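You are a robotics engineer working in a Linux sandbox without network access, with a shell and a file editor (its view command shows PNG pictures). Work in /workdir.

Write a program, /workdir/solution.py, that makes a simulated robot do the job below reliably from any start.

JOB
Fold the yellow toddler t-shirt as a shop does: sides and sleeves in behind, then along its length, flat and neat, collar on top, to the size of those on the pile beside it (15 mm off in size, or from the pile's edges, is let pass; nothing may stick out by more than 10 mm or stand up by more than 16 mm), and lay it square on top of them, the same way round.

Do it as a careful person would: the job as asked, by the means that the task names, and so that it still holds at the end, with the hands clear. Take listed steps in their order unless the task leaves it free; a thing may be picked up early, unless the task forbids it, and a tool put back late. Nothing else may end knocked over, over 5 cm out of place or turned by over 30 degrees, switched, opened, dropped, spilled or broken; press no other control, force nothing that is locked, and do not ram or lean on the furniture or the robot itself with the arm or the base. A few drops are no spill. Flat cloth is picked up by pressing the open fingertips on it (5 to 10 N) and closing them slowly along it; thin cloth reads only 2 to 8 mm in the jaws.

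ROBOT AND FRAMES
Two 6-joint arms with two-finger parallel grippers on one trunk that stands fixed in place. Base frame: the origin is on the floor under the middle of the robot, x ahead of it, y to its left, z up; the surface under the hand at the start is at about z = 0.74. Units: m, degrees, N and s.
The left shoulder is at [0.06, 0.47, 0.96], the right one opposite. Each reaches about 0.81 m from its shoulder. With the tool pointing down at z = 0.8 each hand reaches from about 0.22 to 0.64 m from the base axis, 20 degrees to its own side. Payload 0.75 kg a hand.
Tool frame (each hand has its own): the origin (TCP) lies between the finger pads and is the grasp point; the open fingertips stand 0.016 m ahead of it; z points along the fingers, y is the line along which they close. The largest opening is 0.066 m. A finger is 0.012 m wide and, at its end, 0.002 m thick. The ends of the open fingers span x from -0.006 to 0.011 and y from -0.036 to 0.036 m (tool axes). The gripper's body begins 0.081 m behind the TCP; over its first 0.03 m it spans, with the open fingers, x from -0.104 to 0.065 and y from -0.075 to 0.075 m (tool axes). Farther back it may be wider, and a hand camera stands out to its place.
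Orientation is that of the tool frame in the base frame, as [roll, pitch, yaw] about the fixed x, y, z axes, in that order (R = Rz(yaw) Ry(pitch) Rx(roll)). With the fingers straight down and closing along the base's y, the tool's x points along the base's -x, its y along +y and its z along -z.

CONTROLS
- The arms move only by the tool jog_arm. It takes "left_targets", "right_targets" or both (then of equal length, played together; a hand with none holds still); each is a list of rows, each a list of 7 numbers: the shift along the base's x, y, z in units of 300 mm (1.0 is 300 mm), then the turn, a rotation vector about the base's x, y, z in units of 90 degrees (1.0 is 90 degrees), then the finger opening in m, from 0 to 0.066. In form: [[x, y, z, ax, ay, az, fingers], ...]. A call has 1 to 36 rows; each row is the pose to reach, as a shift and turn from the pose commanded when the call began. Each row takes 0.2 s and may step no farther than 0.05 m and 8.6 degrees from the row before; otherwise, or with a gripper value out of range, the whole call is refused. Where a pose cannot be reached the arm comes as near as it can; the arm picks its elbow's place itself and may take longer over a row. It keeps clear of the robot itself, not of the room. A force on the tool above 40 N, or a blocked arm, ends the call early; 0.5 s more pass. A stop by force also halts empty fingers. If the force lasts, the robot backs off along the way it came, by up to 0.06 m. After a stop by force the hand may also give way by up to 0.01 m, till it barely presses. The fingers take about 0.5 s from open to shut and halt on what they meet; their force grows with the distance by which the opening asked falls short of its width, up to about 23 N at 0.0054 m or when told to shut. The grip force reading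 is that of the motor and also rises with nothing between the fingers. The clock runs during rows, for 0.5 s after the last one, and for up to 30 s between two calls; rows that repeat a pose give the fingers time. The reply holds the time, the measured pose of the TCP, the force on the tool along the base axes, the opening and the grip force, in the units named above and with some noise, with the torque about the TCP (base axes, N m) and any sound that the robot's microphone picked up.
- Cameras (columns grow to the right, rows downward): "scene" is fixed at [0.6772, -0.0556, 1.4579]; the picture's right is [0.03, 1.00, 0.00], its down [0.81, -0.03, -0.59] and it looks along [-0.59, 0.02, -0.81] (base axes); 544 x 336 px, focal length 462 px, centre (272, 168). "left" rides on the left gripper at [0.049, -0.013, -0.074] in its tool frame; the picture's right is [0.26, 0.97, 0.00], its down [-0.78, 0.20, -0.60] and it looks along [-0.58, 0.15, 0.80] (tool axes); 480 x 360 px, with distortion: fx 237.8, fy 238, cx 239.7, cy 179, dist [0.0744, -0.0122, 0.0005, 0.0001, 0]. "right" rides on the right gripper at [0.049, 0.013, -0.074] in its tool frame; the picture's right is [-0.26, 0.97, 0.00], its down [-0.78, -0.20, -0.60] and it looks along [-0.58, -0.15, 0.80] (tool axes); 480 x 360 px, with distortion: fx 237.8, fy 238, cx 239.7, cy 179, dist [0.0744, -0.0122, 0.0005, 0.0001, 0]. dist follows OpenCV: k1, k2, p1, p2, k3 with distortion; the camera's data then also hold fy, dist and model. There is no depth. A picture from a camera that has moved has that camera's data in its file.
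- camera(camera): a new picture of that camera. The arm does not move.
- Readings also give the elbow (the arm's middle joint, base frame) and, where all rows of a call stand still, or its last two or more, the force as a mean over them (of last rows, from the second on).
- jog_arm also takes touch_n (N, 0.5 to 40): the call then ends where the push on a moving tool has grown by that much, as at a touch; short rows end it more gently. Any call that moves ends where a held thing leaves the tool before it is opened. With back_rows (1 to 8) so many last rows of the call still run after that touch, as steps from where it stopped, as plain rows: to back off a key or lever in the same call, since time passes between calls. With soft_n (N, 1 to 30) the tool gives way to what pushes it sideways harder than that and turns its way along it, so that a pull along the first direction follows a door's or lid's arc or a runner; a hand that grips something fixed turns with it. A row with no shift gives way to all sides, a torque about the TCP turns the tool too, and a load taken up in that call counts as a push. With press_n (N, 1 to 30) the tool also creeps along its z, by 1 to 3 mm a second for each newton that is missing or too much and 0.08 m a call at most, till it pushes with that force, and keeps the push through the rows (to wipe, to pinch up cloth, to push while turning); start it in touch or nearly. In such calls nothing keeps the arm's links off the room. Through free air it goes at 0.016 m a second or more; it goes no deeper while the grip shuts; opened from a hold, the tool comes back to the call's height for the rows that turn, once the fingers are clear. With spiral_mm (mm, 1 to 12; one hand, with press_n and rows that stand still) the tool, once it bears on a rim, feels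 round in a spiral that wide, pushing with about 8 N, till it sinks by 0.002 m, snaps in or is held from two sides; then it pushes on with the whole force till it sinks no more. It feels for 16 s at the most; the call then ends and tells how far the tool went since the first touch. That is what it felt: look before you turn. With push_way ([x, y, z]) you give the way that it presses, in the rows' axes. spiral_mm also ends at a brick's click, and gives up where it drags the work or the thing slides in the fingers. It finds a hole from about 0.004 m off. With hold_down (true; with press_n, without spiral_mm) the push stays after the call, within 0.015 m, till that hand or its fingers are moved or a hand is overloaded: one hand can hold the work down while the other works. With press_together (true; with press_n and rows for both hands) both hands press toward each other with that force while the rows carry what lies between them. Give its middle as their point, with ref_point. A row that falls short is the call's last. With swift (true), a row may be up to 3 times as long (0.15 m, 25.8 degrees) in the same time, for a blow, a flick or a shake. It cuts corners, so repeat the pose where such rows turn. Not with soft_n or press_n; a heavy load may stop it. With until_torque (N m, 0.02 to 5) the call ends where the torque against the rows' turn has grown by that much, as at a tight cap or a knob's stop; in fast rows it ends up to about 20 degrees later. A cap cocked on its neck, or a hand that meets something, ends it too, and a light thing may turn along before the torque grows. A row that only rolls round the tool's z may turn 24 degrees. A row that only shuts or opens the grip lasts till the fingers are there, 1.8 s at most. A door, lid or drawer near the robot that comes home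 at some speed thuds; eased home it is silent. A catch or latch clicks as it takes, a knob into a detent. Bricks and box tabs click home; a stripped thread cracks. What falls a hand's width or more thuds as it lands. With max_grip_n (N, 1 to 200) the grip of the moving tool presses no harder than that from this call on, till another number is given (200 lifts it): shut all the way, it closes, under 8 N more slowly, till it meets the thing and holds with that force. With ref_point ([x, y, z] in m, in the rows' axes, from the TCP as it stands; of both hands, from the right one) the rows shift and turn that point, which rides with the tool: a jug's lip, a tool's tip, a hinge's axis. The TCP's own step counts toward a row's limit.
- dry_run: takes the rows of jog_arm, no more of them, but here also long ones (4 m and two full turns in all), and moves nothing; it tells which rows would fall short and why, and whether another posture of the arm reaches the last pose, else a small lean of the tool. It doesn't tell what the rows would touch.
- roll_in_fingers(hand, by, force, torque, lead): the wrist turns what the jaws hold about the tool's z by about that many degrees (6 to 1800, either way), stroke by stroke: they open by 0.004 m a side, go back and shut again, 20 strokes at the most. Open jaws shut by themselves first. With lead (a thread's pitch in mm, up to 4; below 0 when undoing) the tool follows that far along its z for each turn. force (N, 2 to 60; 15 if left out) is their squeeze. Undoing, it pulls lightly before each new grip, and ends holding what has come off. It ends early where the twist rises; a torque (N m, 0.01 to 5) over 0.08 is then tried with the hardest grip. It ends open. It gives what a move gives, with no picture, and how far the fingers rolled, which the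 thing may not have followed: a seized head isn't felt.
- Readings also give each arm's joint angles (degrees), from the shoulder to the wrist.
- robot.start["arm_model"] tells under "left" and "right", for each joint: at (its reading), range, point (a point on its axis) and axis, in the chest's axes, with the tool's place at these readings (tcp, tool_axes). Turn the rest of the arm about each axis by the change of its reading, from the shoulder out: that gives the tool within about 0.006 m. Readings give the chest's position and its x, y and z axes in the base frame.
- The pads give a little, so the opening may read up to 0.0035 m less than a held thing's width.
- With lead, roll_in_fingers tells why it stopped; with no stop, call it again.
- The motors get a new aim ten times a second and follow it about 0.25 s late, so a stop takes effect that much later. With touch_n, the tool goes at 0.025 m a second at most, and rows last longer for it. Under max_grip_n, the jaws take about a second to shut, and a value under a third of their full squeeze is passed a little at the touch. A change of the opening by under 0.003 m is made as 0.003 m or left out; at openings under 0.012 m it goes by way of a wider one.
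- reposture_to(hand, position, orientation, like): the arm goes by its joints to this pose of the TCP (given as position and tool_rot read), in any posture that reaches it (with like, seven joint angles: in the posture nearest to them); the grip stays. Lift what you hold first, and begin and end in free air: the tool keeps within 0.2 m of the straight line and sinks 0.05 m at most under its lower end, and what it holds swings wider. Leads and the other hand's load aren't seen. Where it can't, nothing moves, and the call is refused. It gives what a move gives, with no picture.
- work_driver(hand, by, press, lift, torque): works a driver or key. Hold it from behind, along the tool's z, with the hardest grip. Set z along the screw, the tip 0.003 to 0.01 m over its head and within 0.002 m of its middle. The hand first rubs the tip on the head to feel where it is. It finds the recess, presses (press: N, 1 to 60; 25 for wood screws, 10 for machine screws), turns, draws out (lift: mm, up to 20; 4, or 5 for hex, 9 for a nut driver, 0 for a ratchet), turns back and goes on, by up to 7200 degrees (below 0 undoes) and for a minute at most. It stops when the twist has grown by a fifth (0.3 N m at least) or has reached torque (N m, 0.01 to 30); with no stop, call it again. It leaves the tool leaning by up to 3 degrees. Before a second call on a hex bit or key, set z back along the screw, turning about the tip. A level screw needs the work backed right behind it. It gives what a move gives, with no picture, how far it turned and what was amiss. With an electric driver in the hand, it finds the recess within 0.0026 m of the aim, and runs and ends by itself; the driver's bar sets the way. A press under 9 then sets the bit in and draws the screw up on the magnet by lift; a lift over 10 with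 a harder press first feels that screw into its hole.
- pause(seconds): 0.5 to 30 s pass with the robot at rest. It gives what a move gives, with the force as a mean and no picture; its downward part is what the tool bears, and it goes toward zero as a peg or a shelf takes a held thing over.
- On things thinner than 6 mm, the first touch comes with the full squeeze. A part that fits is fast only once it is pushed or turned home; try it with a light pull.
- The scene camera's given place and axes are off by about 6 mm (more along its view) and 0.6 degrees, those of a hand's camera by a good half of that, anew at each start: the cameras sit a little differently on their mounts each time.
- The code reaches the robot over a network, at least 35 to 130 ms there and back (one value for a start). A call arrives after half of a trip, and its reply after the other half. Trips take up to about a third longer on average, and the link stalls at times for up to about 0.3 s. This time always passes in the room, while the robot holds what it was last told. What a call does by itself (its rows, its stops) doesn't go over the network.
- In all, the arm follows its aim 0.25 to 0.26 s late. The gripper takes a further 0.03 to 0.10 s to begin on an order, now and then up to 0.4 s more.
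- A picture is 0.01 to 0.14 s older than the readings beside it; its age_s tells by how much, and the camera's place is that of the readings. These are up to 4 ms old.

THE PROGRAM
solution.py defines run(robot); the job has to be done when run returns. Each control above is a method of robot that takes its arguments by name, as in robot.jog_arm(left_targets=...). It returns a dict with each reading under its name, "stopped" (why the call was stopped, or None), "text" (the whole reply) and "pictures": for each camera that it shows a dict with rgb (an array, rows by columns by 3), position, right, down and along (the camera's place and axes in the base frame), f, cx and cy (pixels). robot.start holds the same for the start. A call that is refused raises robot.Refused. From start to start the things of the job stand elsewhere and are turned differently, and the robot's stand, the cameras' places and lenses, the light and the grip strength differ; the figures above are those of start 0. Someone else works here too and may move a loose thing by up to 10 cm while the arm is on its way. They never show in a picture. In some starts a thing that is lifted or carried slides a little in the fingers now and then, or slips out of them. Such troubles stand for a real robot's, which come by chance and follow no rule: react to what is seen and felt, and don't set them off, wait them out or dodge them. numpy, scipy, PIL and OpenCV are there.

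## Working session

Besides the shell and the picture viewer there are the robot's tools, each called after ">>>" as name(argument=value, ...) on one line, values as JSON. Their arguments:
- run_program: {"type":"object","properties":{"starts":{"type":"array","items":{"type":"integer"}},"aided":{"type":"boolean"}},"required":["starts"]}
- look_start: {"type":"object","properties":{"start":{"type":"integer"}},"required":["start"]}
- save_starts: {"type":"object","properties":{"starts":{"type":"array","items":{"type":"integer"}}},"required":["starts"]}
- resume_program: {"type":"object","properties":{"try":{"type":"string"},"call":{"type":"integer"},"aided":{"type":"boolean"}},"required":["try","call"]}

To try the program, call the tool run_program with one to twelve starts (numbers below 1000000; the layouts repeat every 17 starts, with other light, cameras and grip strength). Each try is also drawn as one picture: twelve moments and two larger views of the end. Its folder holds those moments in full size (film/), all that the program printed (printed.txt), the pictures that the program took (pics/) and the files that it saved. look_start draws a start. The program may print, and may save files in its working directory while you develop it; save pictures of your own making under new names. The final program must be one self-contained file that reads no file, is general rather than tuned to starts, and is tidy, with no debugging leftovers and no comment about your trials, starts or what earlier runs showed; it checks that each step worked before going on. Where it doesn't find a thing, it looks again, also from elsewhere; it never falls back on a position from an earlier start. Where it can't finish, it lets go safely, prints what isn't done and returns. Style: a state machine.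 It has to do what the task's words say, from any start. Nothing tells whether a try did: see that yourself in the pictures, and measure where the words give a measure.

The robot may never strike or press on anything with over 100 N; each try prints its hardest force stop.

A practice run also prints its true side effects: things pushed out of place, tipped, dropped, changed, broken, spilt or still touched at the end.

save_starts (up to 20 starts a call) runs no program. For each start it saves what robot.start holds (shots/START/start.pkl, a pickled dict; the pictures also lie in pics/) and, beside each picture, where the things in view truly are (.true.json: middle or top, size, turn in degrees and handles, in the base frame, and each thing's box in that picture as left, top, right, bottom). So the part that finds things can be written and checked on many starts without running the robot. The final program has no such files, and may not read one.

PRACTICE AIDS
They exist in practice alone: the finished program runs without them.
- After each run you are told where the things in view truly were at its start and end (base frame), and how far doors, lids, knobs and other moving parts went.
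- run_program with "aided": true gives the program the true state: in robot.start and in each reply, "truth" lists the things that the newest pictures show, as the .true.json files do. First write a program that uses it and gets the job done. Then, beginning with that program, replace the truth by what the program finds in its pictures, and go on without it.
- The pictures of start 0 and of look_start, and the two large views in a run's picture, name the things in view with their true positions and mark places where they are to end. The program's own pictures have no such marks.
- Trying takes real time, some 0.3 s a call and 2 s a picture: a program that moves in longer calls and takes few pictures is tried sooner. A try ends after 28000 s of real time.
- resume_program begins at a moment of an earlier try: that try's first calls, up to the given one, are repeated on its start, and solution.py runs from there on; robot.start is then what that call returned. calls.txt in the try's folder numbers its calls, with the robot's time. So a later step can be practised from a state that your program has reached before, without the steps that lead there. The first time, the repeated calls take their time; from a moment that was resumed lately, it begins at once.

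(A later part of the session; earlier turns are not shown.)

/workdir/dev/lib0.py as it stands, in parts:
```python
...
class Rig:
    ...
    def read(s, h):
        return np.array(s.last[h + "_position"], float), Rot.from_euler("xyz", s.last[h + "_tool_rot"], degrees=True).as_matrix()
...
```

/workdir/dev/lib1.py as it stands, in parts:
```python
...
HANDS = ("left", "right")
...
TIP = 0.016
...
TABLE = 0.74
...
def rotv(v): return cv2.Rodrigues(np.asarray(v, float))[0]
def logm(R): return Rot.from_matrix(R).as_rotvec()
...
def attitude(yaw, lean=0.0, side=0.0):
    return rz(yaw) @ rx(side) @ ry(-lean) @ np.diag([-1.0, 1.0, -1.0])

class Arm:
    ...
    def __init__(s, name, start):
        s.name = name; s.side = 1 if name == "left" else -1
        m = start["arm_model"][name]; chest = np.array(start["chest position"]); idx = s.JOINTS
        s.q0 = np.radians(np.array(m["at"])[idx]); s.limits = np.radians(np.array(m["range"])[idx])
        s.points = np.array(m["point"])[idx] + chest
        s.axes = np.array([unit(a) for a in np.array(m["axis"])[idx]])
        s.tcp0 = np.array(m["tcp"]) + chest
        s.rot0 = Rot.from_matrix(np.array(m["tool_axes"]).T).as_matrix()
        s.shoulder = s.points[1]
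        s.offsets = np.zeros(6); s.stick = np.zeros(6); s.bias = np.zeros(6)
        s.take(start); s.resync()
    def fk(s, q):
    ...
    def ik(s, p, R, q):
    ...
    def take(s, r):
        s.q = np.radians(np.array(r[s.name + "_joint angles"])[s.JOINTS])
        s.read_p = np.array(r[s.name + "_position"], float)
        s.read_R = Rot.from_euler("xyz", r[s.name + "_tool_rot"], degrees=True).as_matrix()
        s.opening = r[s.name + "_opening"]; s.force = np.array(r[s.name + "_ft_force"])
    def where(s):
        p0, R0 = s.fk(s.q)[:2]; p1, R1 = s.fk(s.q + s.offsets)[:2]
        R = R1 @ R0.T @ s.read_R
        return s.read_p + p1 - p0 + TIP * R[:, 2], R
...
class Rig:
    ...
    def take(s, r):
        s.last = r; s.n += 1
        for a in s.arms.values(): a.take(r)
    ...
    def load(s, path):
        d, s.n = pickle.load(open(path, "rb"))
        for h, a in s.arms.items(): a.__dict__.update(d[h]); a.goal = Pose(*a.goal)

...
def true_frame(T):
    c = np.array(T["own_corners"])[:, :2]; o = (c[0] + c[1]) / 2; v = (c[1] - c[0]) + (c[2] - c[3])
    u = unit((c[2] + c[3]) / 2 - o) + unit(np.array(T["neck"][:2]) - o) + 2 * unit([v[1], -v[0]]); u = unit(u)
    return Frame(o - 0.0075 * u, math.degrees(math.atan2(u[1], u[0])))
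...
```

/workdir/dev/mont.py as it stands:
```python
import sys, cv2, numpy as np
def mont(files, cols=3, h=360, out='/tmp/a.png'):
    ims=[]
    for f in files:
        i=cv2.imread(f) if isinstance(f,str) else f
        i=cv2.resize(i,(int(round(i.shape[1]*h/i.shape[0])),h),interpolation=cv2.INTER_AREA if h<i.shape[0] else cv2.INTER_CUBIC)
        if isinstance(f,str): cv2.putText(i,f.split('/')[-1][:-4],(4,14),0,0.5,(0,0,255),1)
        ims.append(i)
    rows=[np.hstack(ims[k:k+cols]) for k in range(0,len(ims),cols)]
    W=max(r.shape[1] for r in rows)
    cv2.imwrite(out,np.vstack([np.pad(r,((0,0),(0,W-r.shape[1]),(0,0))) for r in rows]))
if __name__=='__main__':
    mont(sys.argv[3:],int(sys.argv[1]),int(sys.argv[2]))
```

View /tmp/a.png

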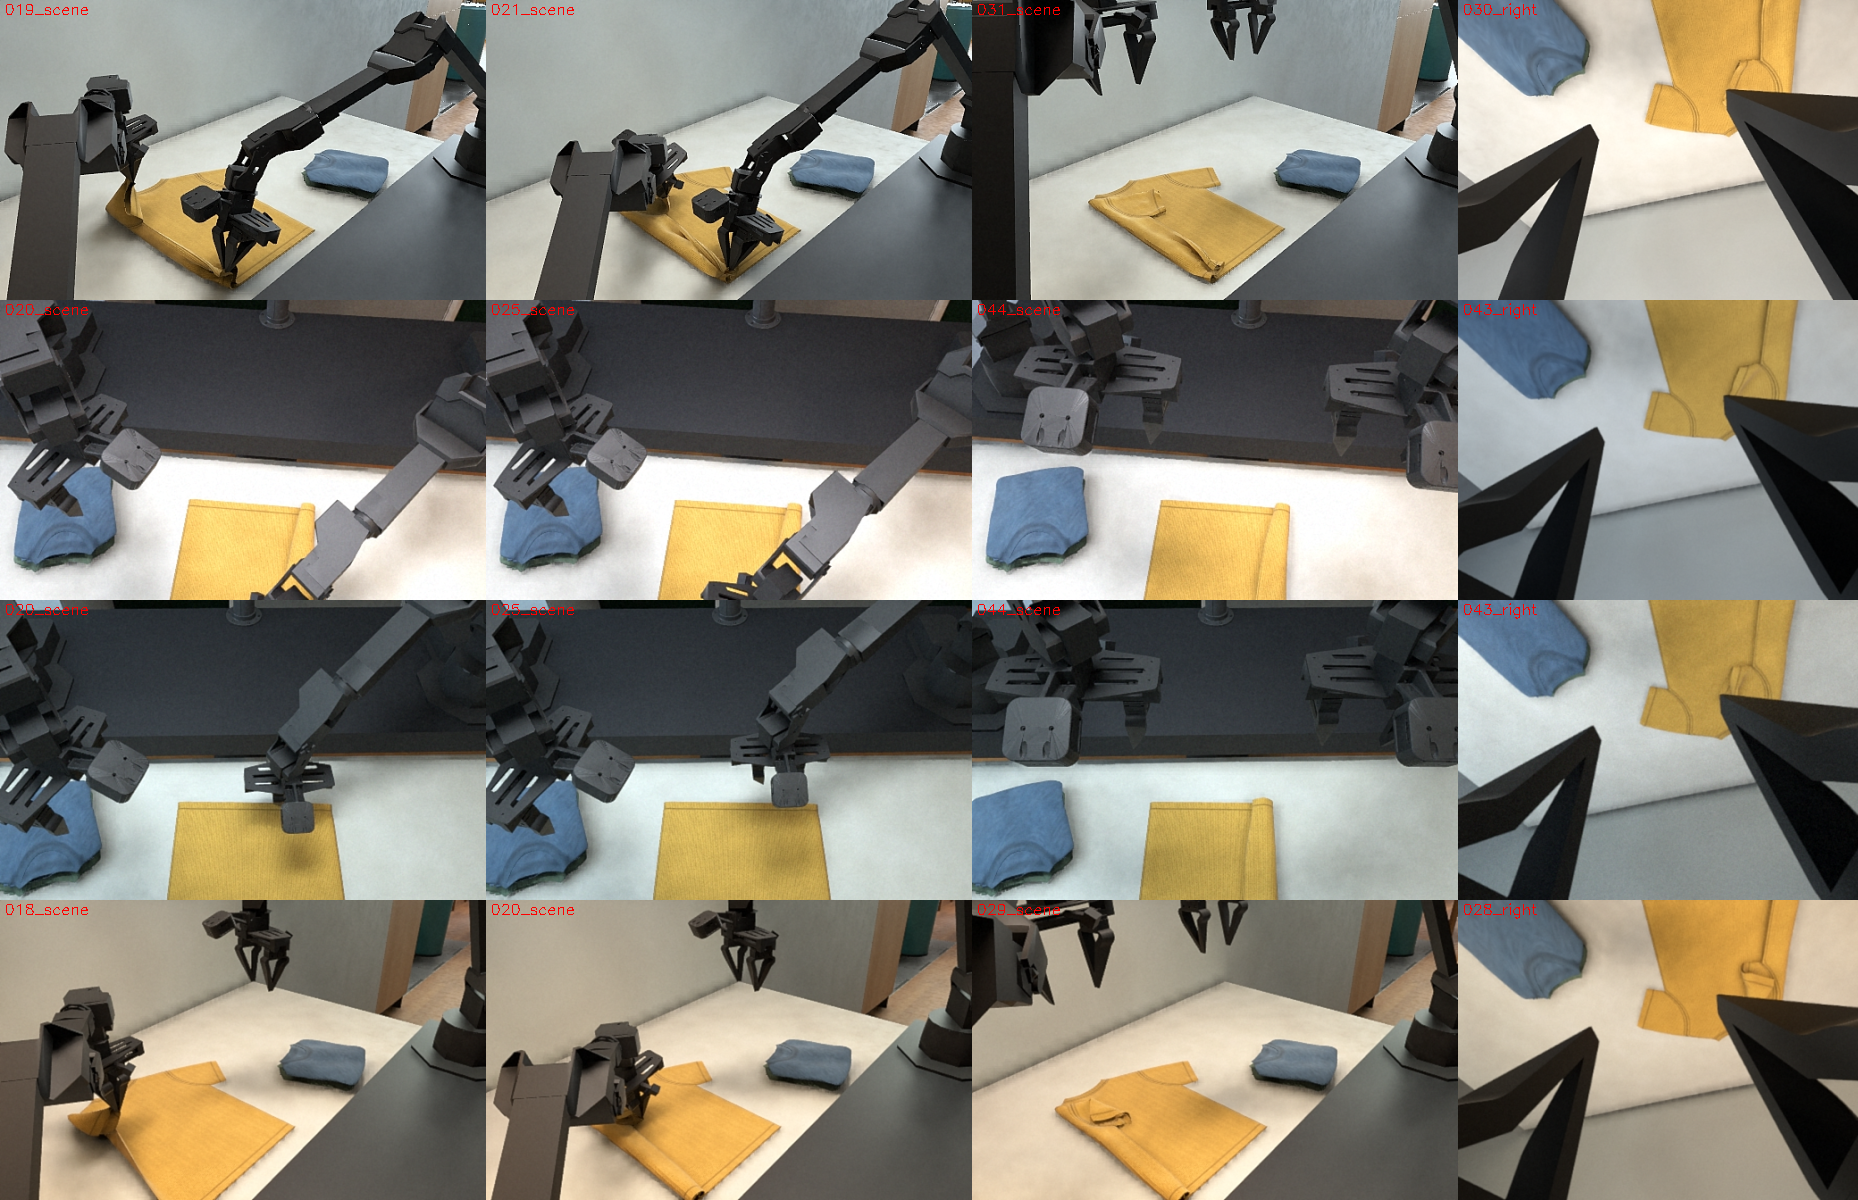

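```bash
cd /workdir/runs; ls -ld --time-style=full-iso 006_start*/{film,pics} | cut -c30-; python3 - <<'E'
import sys; sys.path.insert(0,'/workdir/dev')
from mont import mont; import cv2
a=cv2.imread('006_start7/pics/031_scene.png')[170:330,110:370]
b=cv2.imread('006_start58/pics/029_scene.png')[176:336,80:340]
ims=[a,b]+[cv2.imread(f'006_start{s}/pics/{n}_left.png')[0:240,60:400] for s,n in [(7,'029'),(24,'042'),(41,'042')]]+[cv2.imread(f'006_start7/pics/{n}.png') for n in ['012_left','015_left','022_left','013_right','016_right','023_right']]+[cv2.imread(f'006_start41/pics/{n}.png') for n in ['013_left','015_left','021_left']]
mont(ims[:2],2,480,'/tmp/1.png'); mont(ims[2:5],3,360,'/tmp/2.png'); mont(ims[5:],5,230,'/tmp/3.png')
import numpy as np
I=[cv2.imread(f'/tmp/{k}.png') for k in (1,2,3)]; W=max(i.shape[1] for i in I)
cv2.imwrite('/tmp/a.png',np.vstack([np.pad(r,((0,0),(0,W-r.shape[1]),(0,0))) for r in I]))
E
grep -h "shut" -A1 006_start{24,41,58}/log.txt | cut -c1-150
```

```text
 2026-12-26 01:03:58.679215904 +0000 006_start24/film
 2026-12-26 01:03:36.766423104 +0000 006_start24/pics
 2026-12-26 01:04:05.871216248 +0000 006_start41/film
 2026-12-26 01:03:46.270811867 +0000 006_start41/pics
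 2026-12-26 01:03:14.819213808 +0000 006_start58/film
 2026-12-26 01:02:56.334881476 +0000 006_start58/pics
 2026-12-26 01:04:14.999216685 +0000 006_start7/film
 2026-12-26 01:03:56.627001889 +0000 006_start7/pics
[12 pinch shut] t=21.8 
    l tip=[0.5643, 0.2203, 0.7405] err=[1.8, 4.3, -0.5] rerr=[0.3, 0.3, 0.3] F=[-3.5, 3.2, 7.1] o=0.0013 g=23.1 q=[26, 58, 54, 0, 69, 27]
--
[26 pinch shut] t=37.7 
    l tip=[0.2841, 0.1395, 0.7386] err=[-1.0, 8.4, -2.4] rerr=[1.3, 0.9, -0.1] F=[-3.1, 9.2, 11.4] o=0.0 g=18.2 q=[56, 32, 107, 0, 42, 56]
--
[12 pinch shut] t=21.7 
    l tip=[0.2914, 0.1379, 0.7405] err=[2.9, 3.5, -0.5] rerr=[0.4, 0.3, 0.4] F=[-1.4, 3.3, 7.2] o=0.0 g=0.9 q=[55, 32, 107, 0, 42, 55]
--
[26 pinch shut] t=37.1 
    l tip=[0.5688, 0.2177, 0.7408] err=[1.6, 2.6, -0.2] rerr=[-0.3, -0.4, 0.5] F=[-5.4, 2.9, 4.6] o=0.002 g=32.9 q=[26, 58, 53, 0, 68, 26]
--
[12 pinch shut] t=21.1 
    l tip=[0.5117, 0.182, 0.7401] err=[2.7, 3.3, -0.9] rerr=[0.2, 0.1, 0.6] F=[-4.2, 4.4, 9.5] o=0.0027 g=5.8 q=[33, 52, 66, 0, 62, 32]
```

View /tmp/a.png

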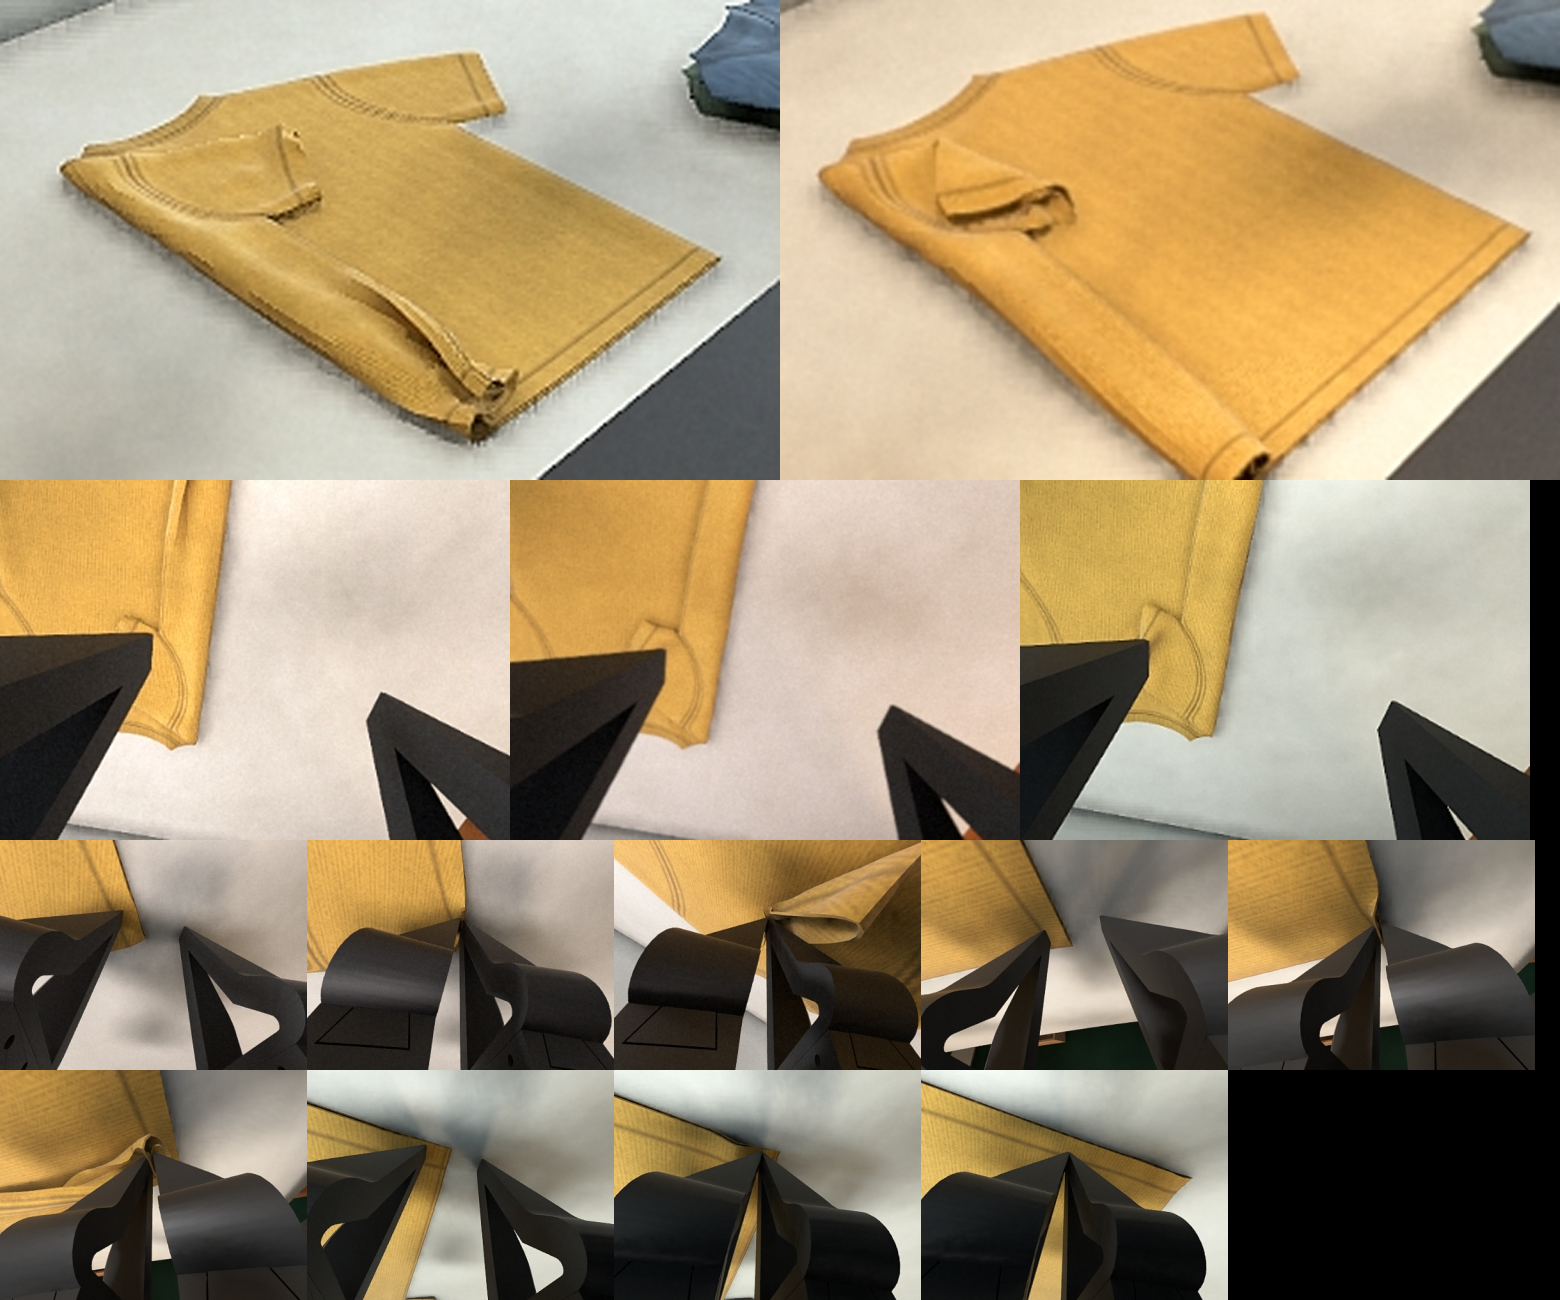

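```bash
cd /workdir/dev; cat > see1.py <<'E'
import scipy.ndimage as ndi

# Half outline of a flat toddler t-shirt (along from the hem, across from the middle), m.
PATTERN = np.array([[0, 0], [0, 150.3], [239, 149.7], [223, 187.5], [304.5, 239], [317, 225.5], [356, 155], [395, 61],
                    [406, 49.5], [396, 28], [392, 0]]) / 1000
OUTLINE = np.vstack([PATTERN, PATTERN[-2:0:-1] * [1, -1]])


def off_outline(points, polygon):
    """Signed distance of points from a polygon (outside > 0) and the outward normals there."""
    sides = np.roll(polygon, -1, 0) - polygon
    d = points[:, None] - polygon
    r = d - np.clip((d * sides).sum(-1) / (sides * sides).sum(-1), 0, 1)[..., None] * sides
    length = np.linalg.norm(r, axis=-1)
    k, i = length.argmin(1), np.arange(len(points))
    normal = (sides[:, ::-1] * [-1, 1] / np.linalg.norm(sides, axis=1)[:, None])[k]
    return length[i, k] * np.sign((r[i, k] * normal).sum(1)), normal


class View:
    """One picture, its colour masks and the pose of its camera."""

    def __init__(self, picture, arm=None):
        self.arm = arm
        self.K = np.array([[picture["f"], 0, picture["cx"]], [0, picture.get("fy", picture["f"]), picture["cy"]], [0, 0, 1.0]])
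        self.dist = np.array(picture.get("dist", np.zeros(5)), float)
        self.given = (np.array(picture["position"], float),
                      Rot.from_matrix(np.array([picture["right"], picture["down"], picture["along"]]).T).as_matrix())
        self.c, self.R = self.given
        self.nudge = np.zeros(6)
        self.raw = picture["rgb"]
        if arm is not None:
            p, tool, J, _ = arm.fk(arm.q)
            self.chain = np.zeros((6, 12))
            self.chain[:3, :6] = J[:3] + np.cross(J[3:].T, self.c - p).T
            self.chain[3:, :6] = J[3:]
            self.chain[:3, 6:9] = self.chain[3:, 9:] = tool
            self.q = arm.q.copy()
        self.place()
        rgb = cv2.GaussianBlur(picture["rgb"].astype(np.float32), (0, 0), 0.7)
        top, low = rgb.max(2), rgb.min(2)
        pale = (low > 0.62 * top) & (top > 0.6 * np.percentile(top, 97))
        white = np.median(rgb[pale], 0) if pale.sum() > 500 else np.full(3, np.percentile(top, 97) * 0.9)
        self.rgb = rgb = rgb / white
        r, g, b = rgb[..., 0], rgb[..., 1], rgb[..., 2]
        self.yellow = tidy((g - b > 0.22 * r) & (g > 0.60 * r) & (g < r) & (r > 0.45), 200)
        self.blue = tidy((b > 1.3 * r) & (b > 1.05 * g) & (b > 0.2), 200)
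        self.dark = (rgb.max(2) < 0.55) & ~self.blue & ~self.yellow

    def place(self):
        """Update the camera pose from the arm's calibration."""
        c, R = self.given
        if self.arm is not None:
            p0, R0 = self.arm.fk(self.q)[:2]
            p1, R1 = self.arm.fk(self.q + self.arm.offsets)[:2]
            c = p1 + R1 @ (R0.T @ (c - p0) + self.arm.mount[:3])
            R = R1 @ rotv(self.arm.mount[3:]) @ R0.T @ R
        self.c, self.R = c + self.nudge[:3], rotv(self.nudge[3:]) @ R

    def rays(self, pixels):
        if not len(pixels):
            return np.zeros((0, 3))
        flat = cv2.undistortPointsIter(pixels.reshape(-1, 1, 2).astype(float), self.K, self.dist, None, None, (3, 20, 1e-8))
        return np.c_[flat.reshape(-1, 2), np.ones(len(pixels))]

    def hit(self, rays, z):
        d = rays @ self.R.T
        return self.c + d * ((z - self.c[2]) / np.minimum(d[:, 2], -1e-3))[:, None]

    def pixels(self, points):
        q = (points - self.c) @ self.R
        flat = q[..., :2] / np.maximum(q[..., 2:], 1e-3)
        r2 = np.minimum((flat * flat).sum(-1, keepdims=True), 4)
        return flat * (1 + self.dist[0] * r2 + self.dist[1] * r2 * r2) * self.K[[0, 1], [0, 1]] + self.K[:2, 2]

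    def sample(self, image, points):
        uv = self.pixels(points).astype(np.float32)
        return cv2.remap(image.astype(np.float32), uv[..., 0], uv[..., 1], cv2.INTER_LINEAR)

    def border(self, mask, tone, beyond):
        """Rays through the sub-pixel border of a mask, where what lies beyond it passes the given test."""
        contours = cv2.findContours(mask.astype(np.uint8), cv2.RETR_EXTERNAL, cv2.CHAIN_APPROX_NONE)[0]
        if not contours:
            return np.zeros((0, 3))
        at = np.concatenate([c[::2, 0] for c in contours])
        gy, gx = np.gradient(cv2.GaussianBlur(mask.astype(np.float32), (0, 0), 2))
        out = -np.c_[gx[at[:, 1], at[:, 0]], gy[at[:, 1], at[:, 0]]]
        out /= np.linalg.norm(out, axis=1)[:, None] + 1e-9
        line = (at[:, None] + np.arange(-4, 5.1, 0.5)[None, :, None] * out[:, None]).astype(np.float32)
        profile = cv2.remap(tone, line[..., 0], line[..., 1], cv2.INTER_LINEAR)
        inner, outer = profile[:, :3].mean(1)[:, None], profile[:, -3:].mean(1)[:, None]
        shift = 0.5 * np.clip((profile - outer) / np.maximum(inner - outer, 1e-3), 0, 1).sum(1) - 4.25
        good = beyond(cv2.remap(self.rgb, line[:, -4:, 0], line[:, -4:, 1], cv2.INTER_LINEAR)).all(1)
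        good &= (line.min(1) > 1).all(1) & (line.max(1) < np.array(mask.shape[::-1]) - 2).all(1)
        return self.rays((at + shift[:, None] * out)[good])

    def yellow_border(self):
        return self.border(self.yellow, self.rgb[..., 1] - self.rgb[..., 2], lambda c: (c[..., 2] > 0.56) & (c[..., 2] > 0.75 * c[..., 0]))


def tidy(mask, least):
    labels, count = ndi.label(ndi.binary_opening(mask))
    keep = np.bincount(labels.ravel(), minlength=count + 1) >= least
    keep[0] = False
    return keep[labels]


def rough_shirt(views):
    """Pose (x, y, yaw) at which the pattern best covers the yellow in the views."""
    cell, xs, ys = 0.01, np.arange(-0.1, 1.1, 0.01), np.arange(-0.8, 0.8, 0.01)
    grid = np.stack(np.broadcast_arrays(xs[:, None], ys[None], TABLE), -1)
    votes = sum(v.sample(np.where(v.yellow, 1.0, np.where(v.dark, 0.0, -1.0)), grid) for v in views)
    votes = np.clip(votes, -1.5, 1.5).astype(np.float32)
    best = (-np.inf, None)
    for yaw in np.radians(np.arange(-180, 180, 4)):
        shape = (OUTLINE - [0.2, 0]) @ plane(yaw).T
        stamp = np.zeros((65, 65), np.float32)
        cv2.fillPoly(stamp, [np.round((shape[:, ::-1] / cell + 32) * 8).astype(np.int32)], 1, shift=3)
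        _, score, _, (j, i) = cv2.minMaxLoc(cv2.matchTemplate(votes, stamp, cv2.TM_CCORR))
        if score > best[0]:
            best = (score, np.r_[np.array([xs[i + 32], ys[j + 32]]) - plane(yaw) @ [0.2, 0], yaw], score / stamp.sum())
    return best[1], best[2]


def plane(yaw):
    return np.array([[math.cos(yaw), -math.sin(yaw)], [math.sin(yaw), math.cos(yaw)]])


ARM_SPREAD = np.r_[np.radians([1.0, 0.6, 0.6, 3.0, 1.5, 2.0]), [0.003] * 3, np.radians([0.3] * 3)]
HAND_SPREAD = np.r_[[0.001] * 3, np.radians([0.15] * 3)]
SCENE_SPREAD = np.r_[[0.008] * 3, np.radians([0.7] * 3)]


def fit_shirt(groups, poses, arms=()):
    """Fit the pattern to the yellow borders. Each group of views has its own shirt pose; the given
    arms are calibrated along the way. Returns the poses and, per group, each view's share of good points."""
    views = [(k, v, v.yellow_border()[::2]) for k, group in enumerate(groups) for v in group]
    poses = np.array(poses, float)
    first_arm = poses.size
    first_view = first_arm + 12 * len(arms)
    size = first_view + 6 * len(views)
    spread = np.concatenate([np.full(first_arm, 1.0)] + [ARM_SPREAD] * len(arms) + [SCENE_SPREAD if v.arm is None else HAND_SPREAD for _, v, _ in views])
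    for width in (0.03, 0.03, 0.02, 0.015, 0.01, 0.007, 0.005, 0.003, 0.002, 0.002, 0.002, 0.002):
        now = np.concatenate([np.zeros(first_arm)] + [np.r_[a.offsets, a.mount] for a in arms] + [v.nudge for _, v, _ in views])
        H, g, shares = np.diag(spread ** -2), -now / spread ** 2, []
        for n, (k, view, rays) in enumerate(views):
            view.place()
            P = view.hit(rays, TABLE + 0.003)
            turn, arm_of = plane(poses[k, 2]), P[:, :2] - poses[k, :2]
            miss, normal = off_outline(arm_of @ turn, OUTLINE)
            normal, d = normal @ turn.T, P - view.c
            m = np.c_[normal, -(normal * d[:, :2]).sum(1) / d[:, 2]]
            twist = np.c_[m, np.cross(d, m)]
            J = np.zeros((len(P), size))
            J[:, 3 * k:3 * k + 3] = np.c_[-normal, normal[:, 0] * arm_of[:, 1] - normal[:, 1] * arm_of[:, 0]]
            J[:, first_view + 6 * n:][:, :6] = twist
            if view.arm in arms:
                J[:, first_arm + 12 * arms.index(view.arm):][:, :12] = twist @ view.chain
            noise = 0.0015 + np.linalg.norm(d, axis=1) * np.linalg.norm(m, axis=1) / view.K[0, 0]
            weight = (noise ** 2 + width ** 2) ** -1 * (1 + (miss / (1.5 * width)) ** 2) ** -2
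            H += J.T @ (J * weight[:, None])
            g -= J.T @ (miss * weight)
            near = np.abs(miss) < 0.1
            shares.append((k, (np.abs(miss) < 0.004).sum(), near.sum()))
        step = np.linalg.solve(H, g)
        poses += step[:first_arm].reshape(-1, 3)
        for n, arm in enumerate(arms):
            arm.offsets = arm.offsets + step[first_arm + 12 * n:][:6]
            arm.mount = arm.mount + step[first_arm + 12 * n + 6:][:6]
        for n, (_, view, _) in enumerate(views):
            view.nudge = view.nudge + step[first_view + 6 * n:][:6]
    for _, view, _ in views:
        view.place()
    return poses, shares
E
sed -i 's/s.offsets = np.zeros(6); s.stick/s.offsets = np.zeros(6); s.mount = np.zeros(6); s.stick/' lib1.py
cat > t1.py <<'E'
exec(open('lib1.py').read()); exec(open('see1.py').read())
from util import load
from mont import mont
np.set_printoptions(precision=1,suppress=True,linewidth=200)
ims=[]
for s in range(17):
    d,T=load(s); arms={h:Arm(h,d) for h in HANDS}
    t=time.time(); V=[View(p,arms.get(c)) for c,p in d['pictures'].items()]
    pose,sc=rough_shirt(V); F=true_frame(T['shirt']); tr=np.r_[F.o[:2],math.radians(F.yaw)]
    P,sh=fit_shirt([V],[pose],list(arms.values()))
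    print(s,round(sc,2),(pose-tr)*[1000,1000,57],(P[0]-tr)*[1000,1000,57],[(int(a),int(b)) for _,a,b in sh],round(time.time()-t,2))
    for v in V[:2]:
        im=v.raw[...,::-1].copy(); im[v.yellow]=im[v.yellow]*0.5+np.array([0,127,0]); im[v.blue]=im[v.blue]*0.5+np.array([127,0,127])
        for p in v.pixels(v.hit(v.yellow_border(),0.74)): cv2.circle(im,(int(p[0]),int(p[1])),1,(0,0,255),-1)
        ims.append(im)
mont(ims,6,200)
print()
for s in [7,24,3]:
    rec,st=pickle.load(open(f'/workdir/runs/004_start{s}/rec.pkl','rb')); rec=[r for r in rec if 'pics' in r]
    tr=st['truth']['things'] if isinstance(st['truth'],dict) else st['truth']; F=true_frame([t for t in tr if 'yellow' in t['name']][0]); tr=np.r_[F.o[:2],math.radians(F.yaw)]
    for sel in [range(20),range(0,20,5),range(1,20,5),range(2,20,5)]:
        arms={h:Arm(h,st) for h in HANDS}; V=[View(p,arms.get(c)) for c,p in st['pictures'].items()]
        for i in sel:
            for h in HANDS: arms[h].take(rec[i]['read']); V.append(View(rec[i]['pics'][h],arms[h]))
        t=time.time(); P,sh=fit_shirt([V],[rough_shirt(V)[0]],list(arms.values())); o=''
        for a in arms.values():
            for tip,R in [([0.56,0.2*a.side,0.74],attitude(0)),([0.28,0.13*a.side,0.74],attitude(0))]:
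                q=a.ik(np.array(tip)+[0,0,TIP],R,a.q0)[0]; p1,R1=a.fk(q+a.offsets)[:2]; o+=f" {(p1+TIP*R1[:,2]-tip)*1000} {np.degrees(logm(R1@R.T))[:2]}"
        print(s,len(V),(P[0]-tr)*[1000,1000,57],round(min(a/(b+1) for _,a,b in sh),2),round(time.time()-t,1),o)
E
python3 t1.py
```

```text
0 0.87 [ 10.1 -22.1   4.5] [ 5.9 -2.   0.8] [(117, 117), (56, 56), (117, 117)] 0.23
1 1.08 [-16.  -14.2   2.4] [-1.1  0.2 -0.4] [(126, 128), (36, 36), (116, 124)] 0.18
2 1.21 [ -7.  -12.8  -1.8] [ 5.9  2.2 -0.4] [(109, 109), (125, 125), (75, 75)] 0.18
3 1.19 [18.3 -2.1 -2.6] [10.8 -8.8 -1.1] [(114, 115), (72, 72), (127, 138)] 0.17
4 1.11 [ -1.1 -14.7  -0.6] [ 3.1  1.1 -0.3] [(119, 119), (123, 124), (79, 79)] 0.21
5 0.96 [  6.9 -19.2   4.6] [0.7 0.  0.8] [(94, 94), (118, 118), (81, 81)] 0.18
6 1.13 [ 6.2  0.7 -2.7] [ 5.8 -0.6 -0.4] [(113, 115), (80, 80), (112, 115)] 0.17
7 1.03 [ 1.5 -3.7  1.5] [2.7 3.2 0.1] [(107, 107), (54, 54), (79, 79)] 0.16
8 1.01 [ -4.7 -27.8   3.8] [ 6.6 -1.8  0.1] [(106, 114), (12, 12), (89, 89)] 0.16
9 1.06 [-12.5  15.9  -0.1] [ 5.3  5.7 -0.1] [(113, 126), (56, 56), (89, 89)] 0.16
10 1.05 [ -1.  -12.1   1.3] [ 0.3  4.5 -0.4] [(117, 122), (95, 95), (89, 89)] 0.17
11 1.06 [-3.5  6.8 -2.5] [ 6.7  5.  -1.6] [(120, 149), (78, 78), (133, 150)] 0.17
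12 1.0 [11.5 -3.6  0.7] [-0.8 -5.   0.1] [(111, 111), (80, 80), (82, 82)] 0.17
13 0.94 [11.5 -0.3 -1.8] [-6.2  1.  -1. ] [(120, 122), (81, 81), (78, 78)] 0.16
14 1.16 [ 7.7  9.6 -2.1] [12.8 -1.8 -0.4] [(115, 151), (88, 88), (113, 117)] 0.17
15 1.12 [ -9.  -18.9   3.6] [ 2.  -2.6  0.5] [(96, 96), (80, 80), (72, 72)] 0.16
16 0.97 [10.5 -3.7 -2. ] [-3.   5.9 -0.7] [(113, 152), (95, 95), (87, 87)] 0.16

7 43 [-0.3 -0.4  0.4] 0.79 0.7  [-1.9  3.8  0.5] [-2.   2.3] [-0.2  3.6  0.3] [-0.2  2.3] [-0.9  2.7 -2.1] [0.6 0.5] [-0.8  2.5 -1.6] [0.2 0.5]
7 11 [1.7 2.2 0.4] 0.79 0.2  [-0.3  6.8  0.7] [-2.   2.1] [1.6 5.2 0.5] [-0.3  2.1] [-2.1  4.9 -4.5] [0.5 0.3] [-2.7  2.8 -3.2] [0.2 0.3]
7 11 [-1.3 -1.5  0.5] 0.83 0.2  [-1.9  3.7  1.6] [-2.1  2.2] [-0.3  3.6  1.1] [-0.3  2.3] [-0.9  2.3 -0.9] [0.7 0.4] [-1.1  1.5 -0.6] [0.3 0.5]
7 11 [-1.  -1.7  0.5] 0.87 0.2  [-2.2  3.   1.7] [-2.1  2.2] [-0.9  3.5  1.2] [-0.3  2.2] [-0.9  2.  -1.8] [0.7 0.4] [-1.   1.2 -1.3] [0.3 0.5]
24 43 [-0.4 -1.   0.4] 0.77 0.7  [-1.1  4.9  0.5] [-2.1  2.2] [0.8 3.8 0.3] [-0.3  2.2] [ 0.5  0.4 -2. ] [0.6 0.5] [ 1.   1.5 -1.4] [0.2 0.5]
24 11 [ 1.7 -0.7  0.3] 0.78 0.2  [0.4 5.7 3.2] [-2.2  1.9] [1.8 4.  2.2] [-0.6  2. ] [ 1.2 -0.4 -0.4] [0.6 0.2] [ 1.4  0.8 -0.3] [0.3 0.3]
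24 11 [-0.1 -2.   0.4] 0.81 0.2  [-0.8  4.4  2. ] [-2.1  2.1] [0.9 3.2 1.3] [-0.4  2.2] [ 1.4 -1.6  0.1] [0.7 0.4] [ 1.8 -0.   0.1] [0.3 0.5]
24 11 [ 0.5 -1.8  0.3] 0.86 0.2  [-0.9  3.8  2.8] [-2.2  2. ] [0.5 3.2 1.9] [-0.5  2.1] [ 1.9 -2.   0.1] [0.7 0.4] [ 2.3 -0.   0.1] [0.3 0.5]
3 43 [-0.1 -0.9  0. ] 0.78 0.7  [ 0.4 -0.2  0.2] [-1.4  0.8] [ 0.5 -0.6  0.1] [-0.6  1. ] [ 0.1 -0.1 -3. ] [-2.9 -1.4] [ 0.1  0.3 -2.2] [-1.3 -1.8]
3 11 [ 0.3 -3.4 -0.1] 0.78 0.1  [-0.4 -2.2 -0.1] [-1.5  0.6] [-1.  -1.2 -0. ] [-0.8  0.8] [ 0.7 -1.6 -0.4] [-2.9 -1.4] [ 0.9 -0.6 -0.4] [-1.3 -1.9]
3 11 [ 1.5 -1.5 -0.2] 0.81 0.2  [ 0.7 -0.9 -0.6] [-1.5  0.7] [ 0.8 -1.5 -0.4] [-0.7  0.9] [ 1.1 -1.4 -1.8] [-2.9 -1.4] [ 1.3  0.  -1.3] [-1.3 -1.8]
3 11 [ 2.7 -3.6 -0.2] 0.81 0.1  [-0.6 -2.8 -0.5] [-1.4  0.6] [-1.  -1.9 -0.4] [-0.7  0.8] [ 2.7 -4.1 -0.8] [-2.9 -1.5] [ 3.3 -1.  -0.7] [-1.3 -1.9]
```

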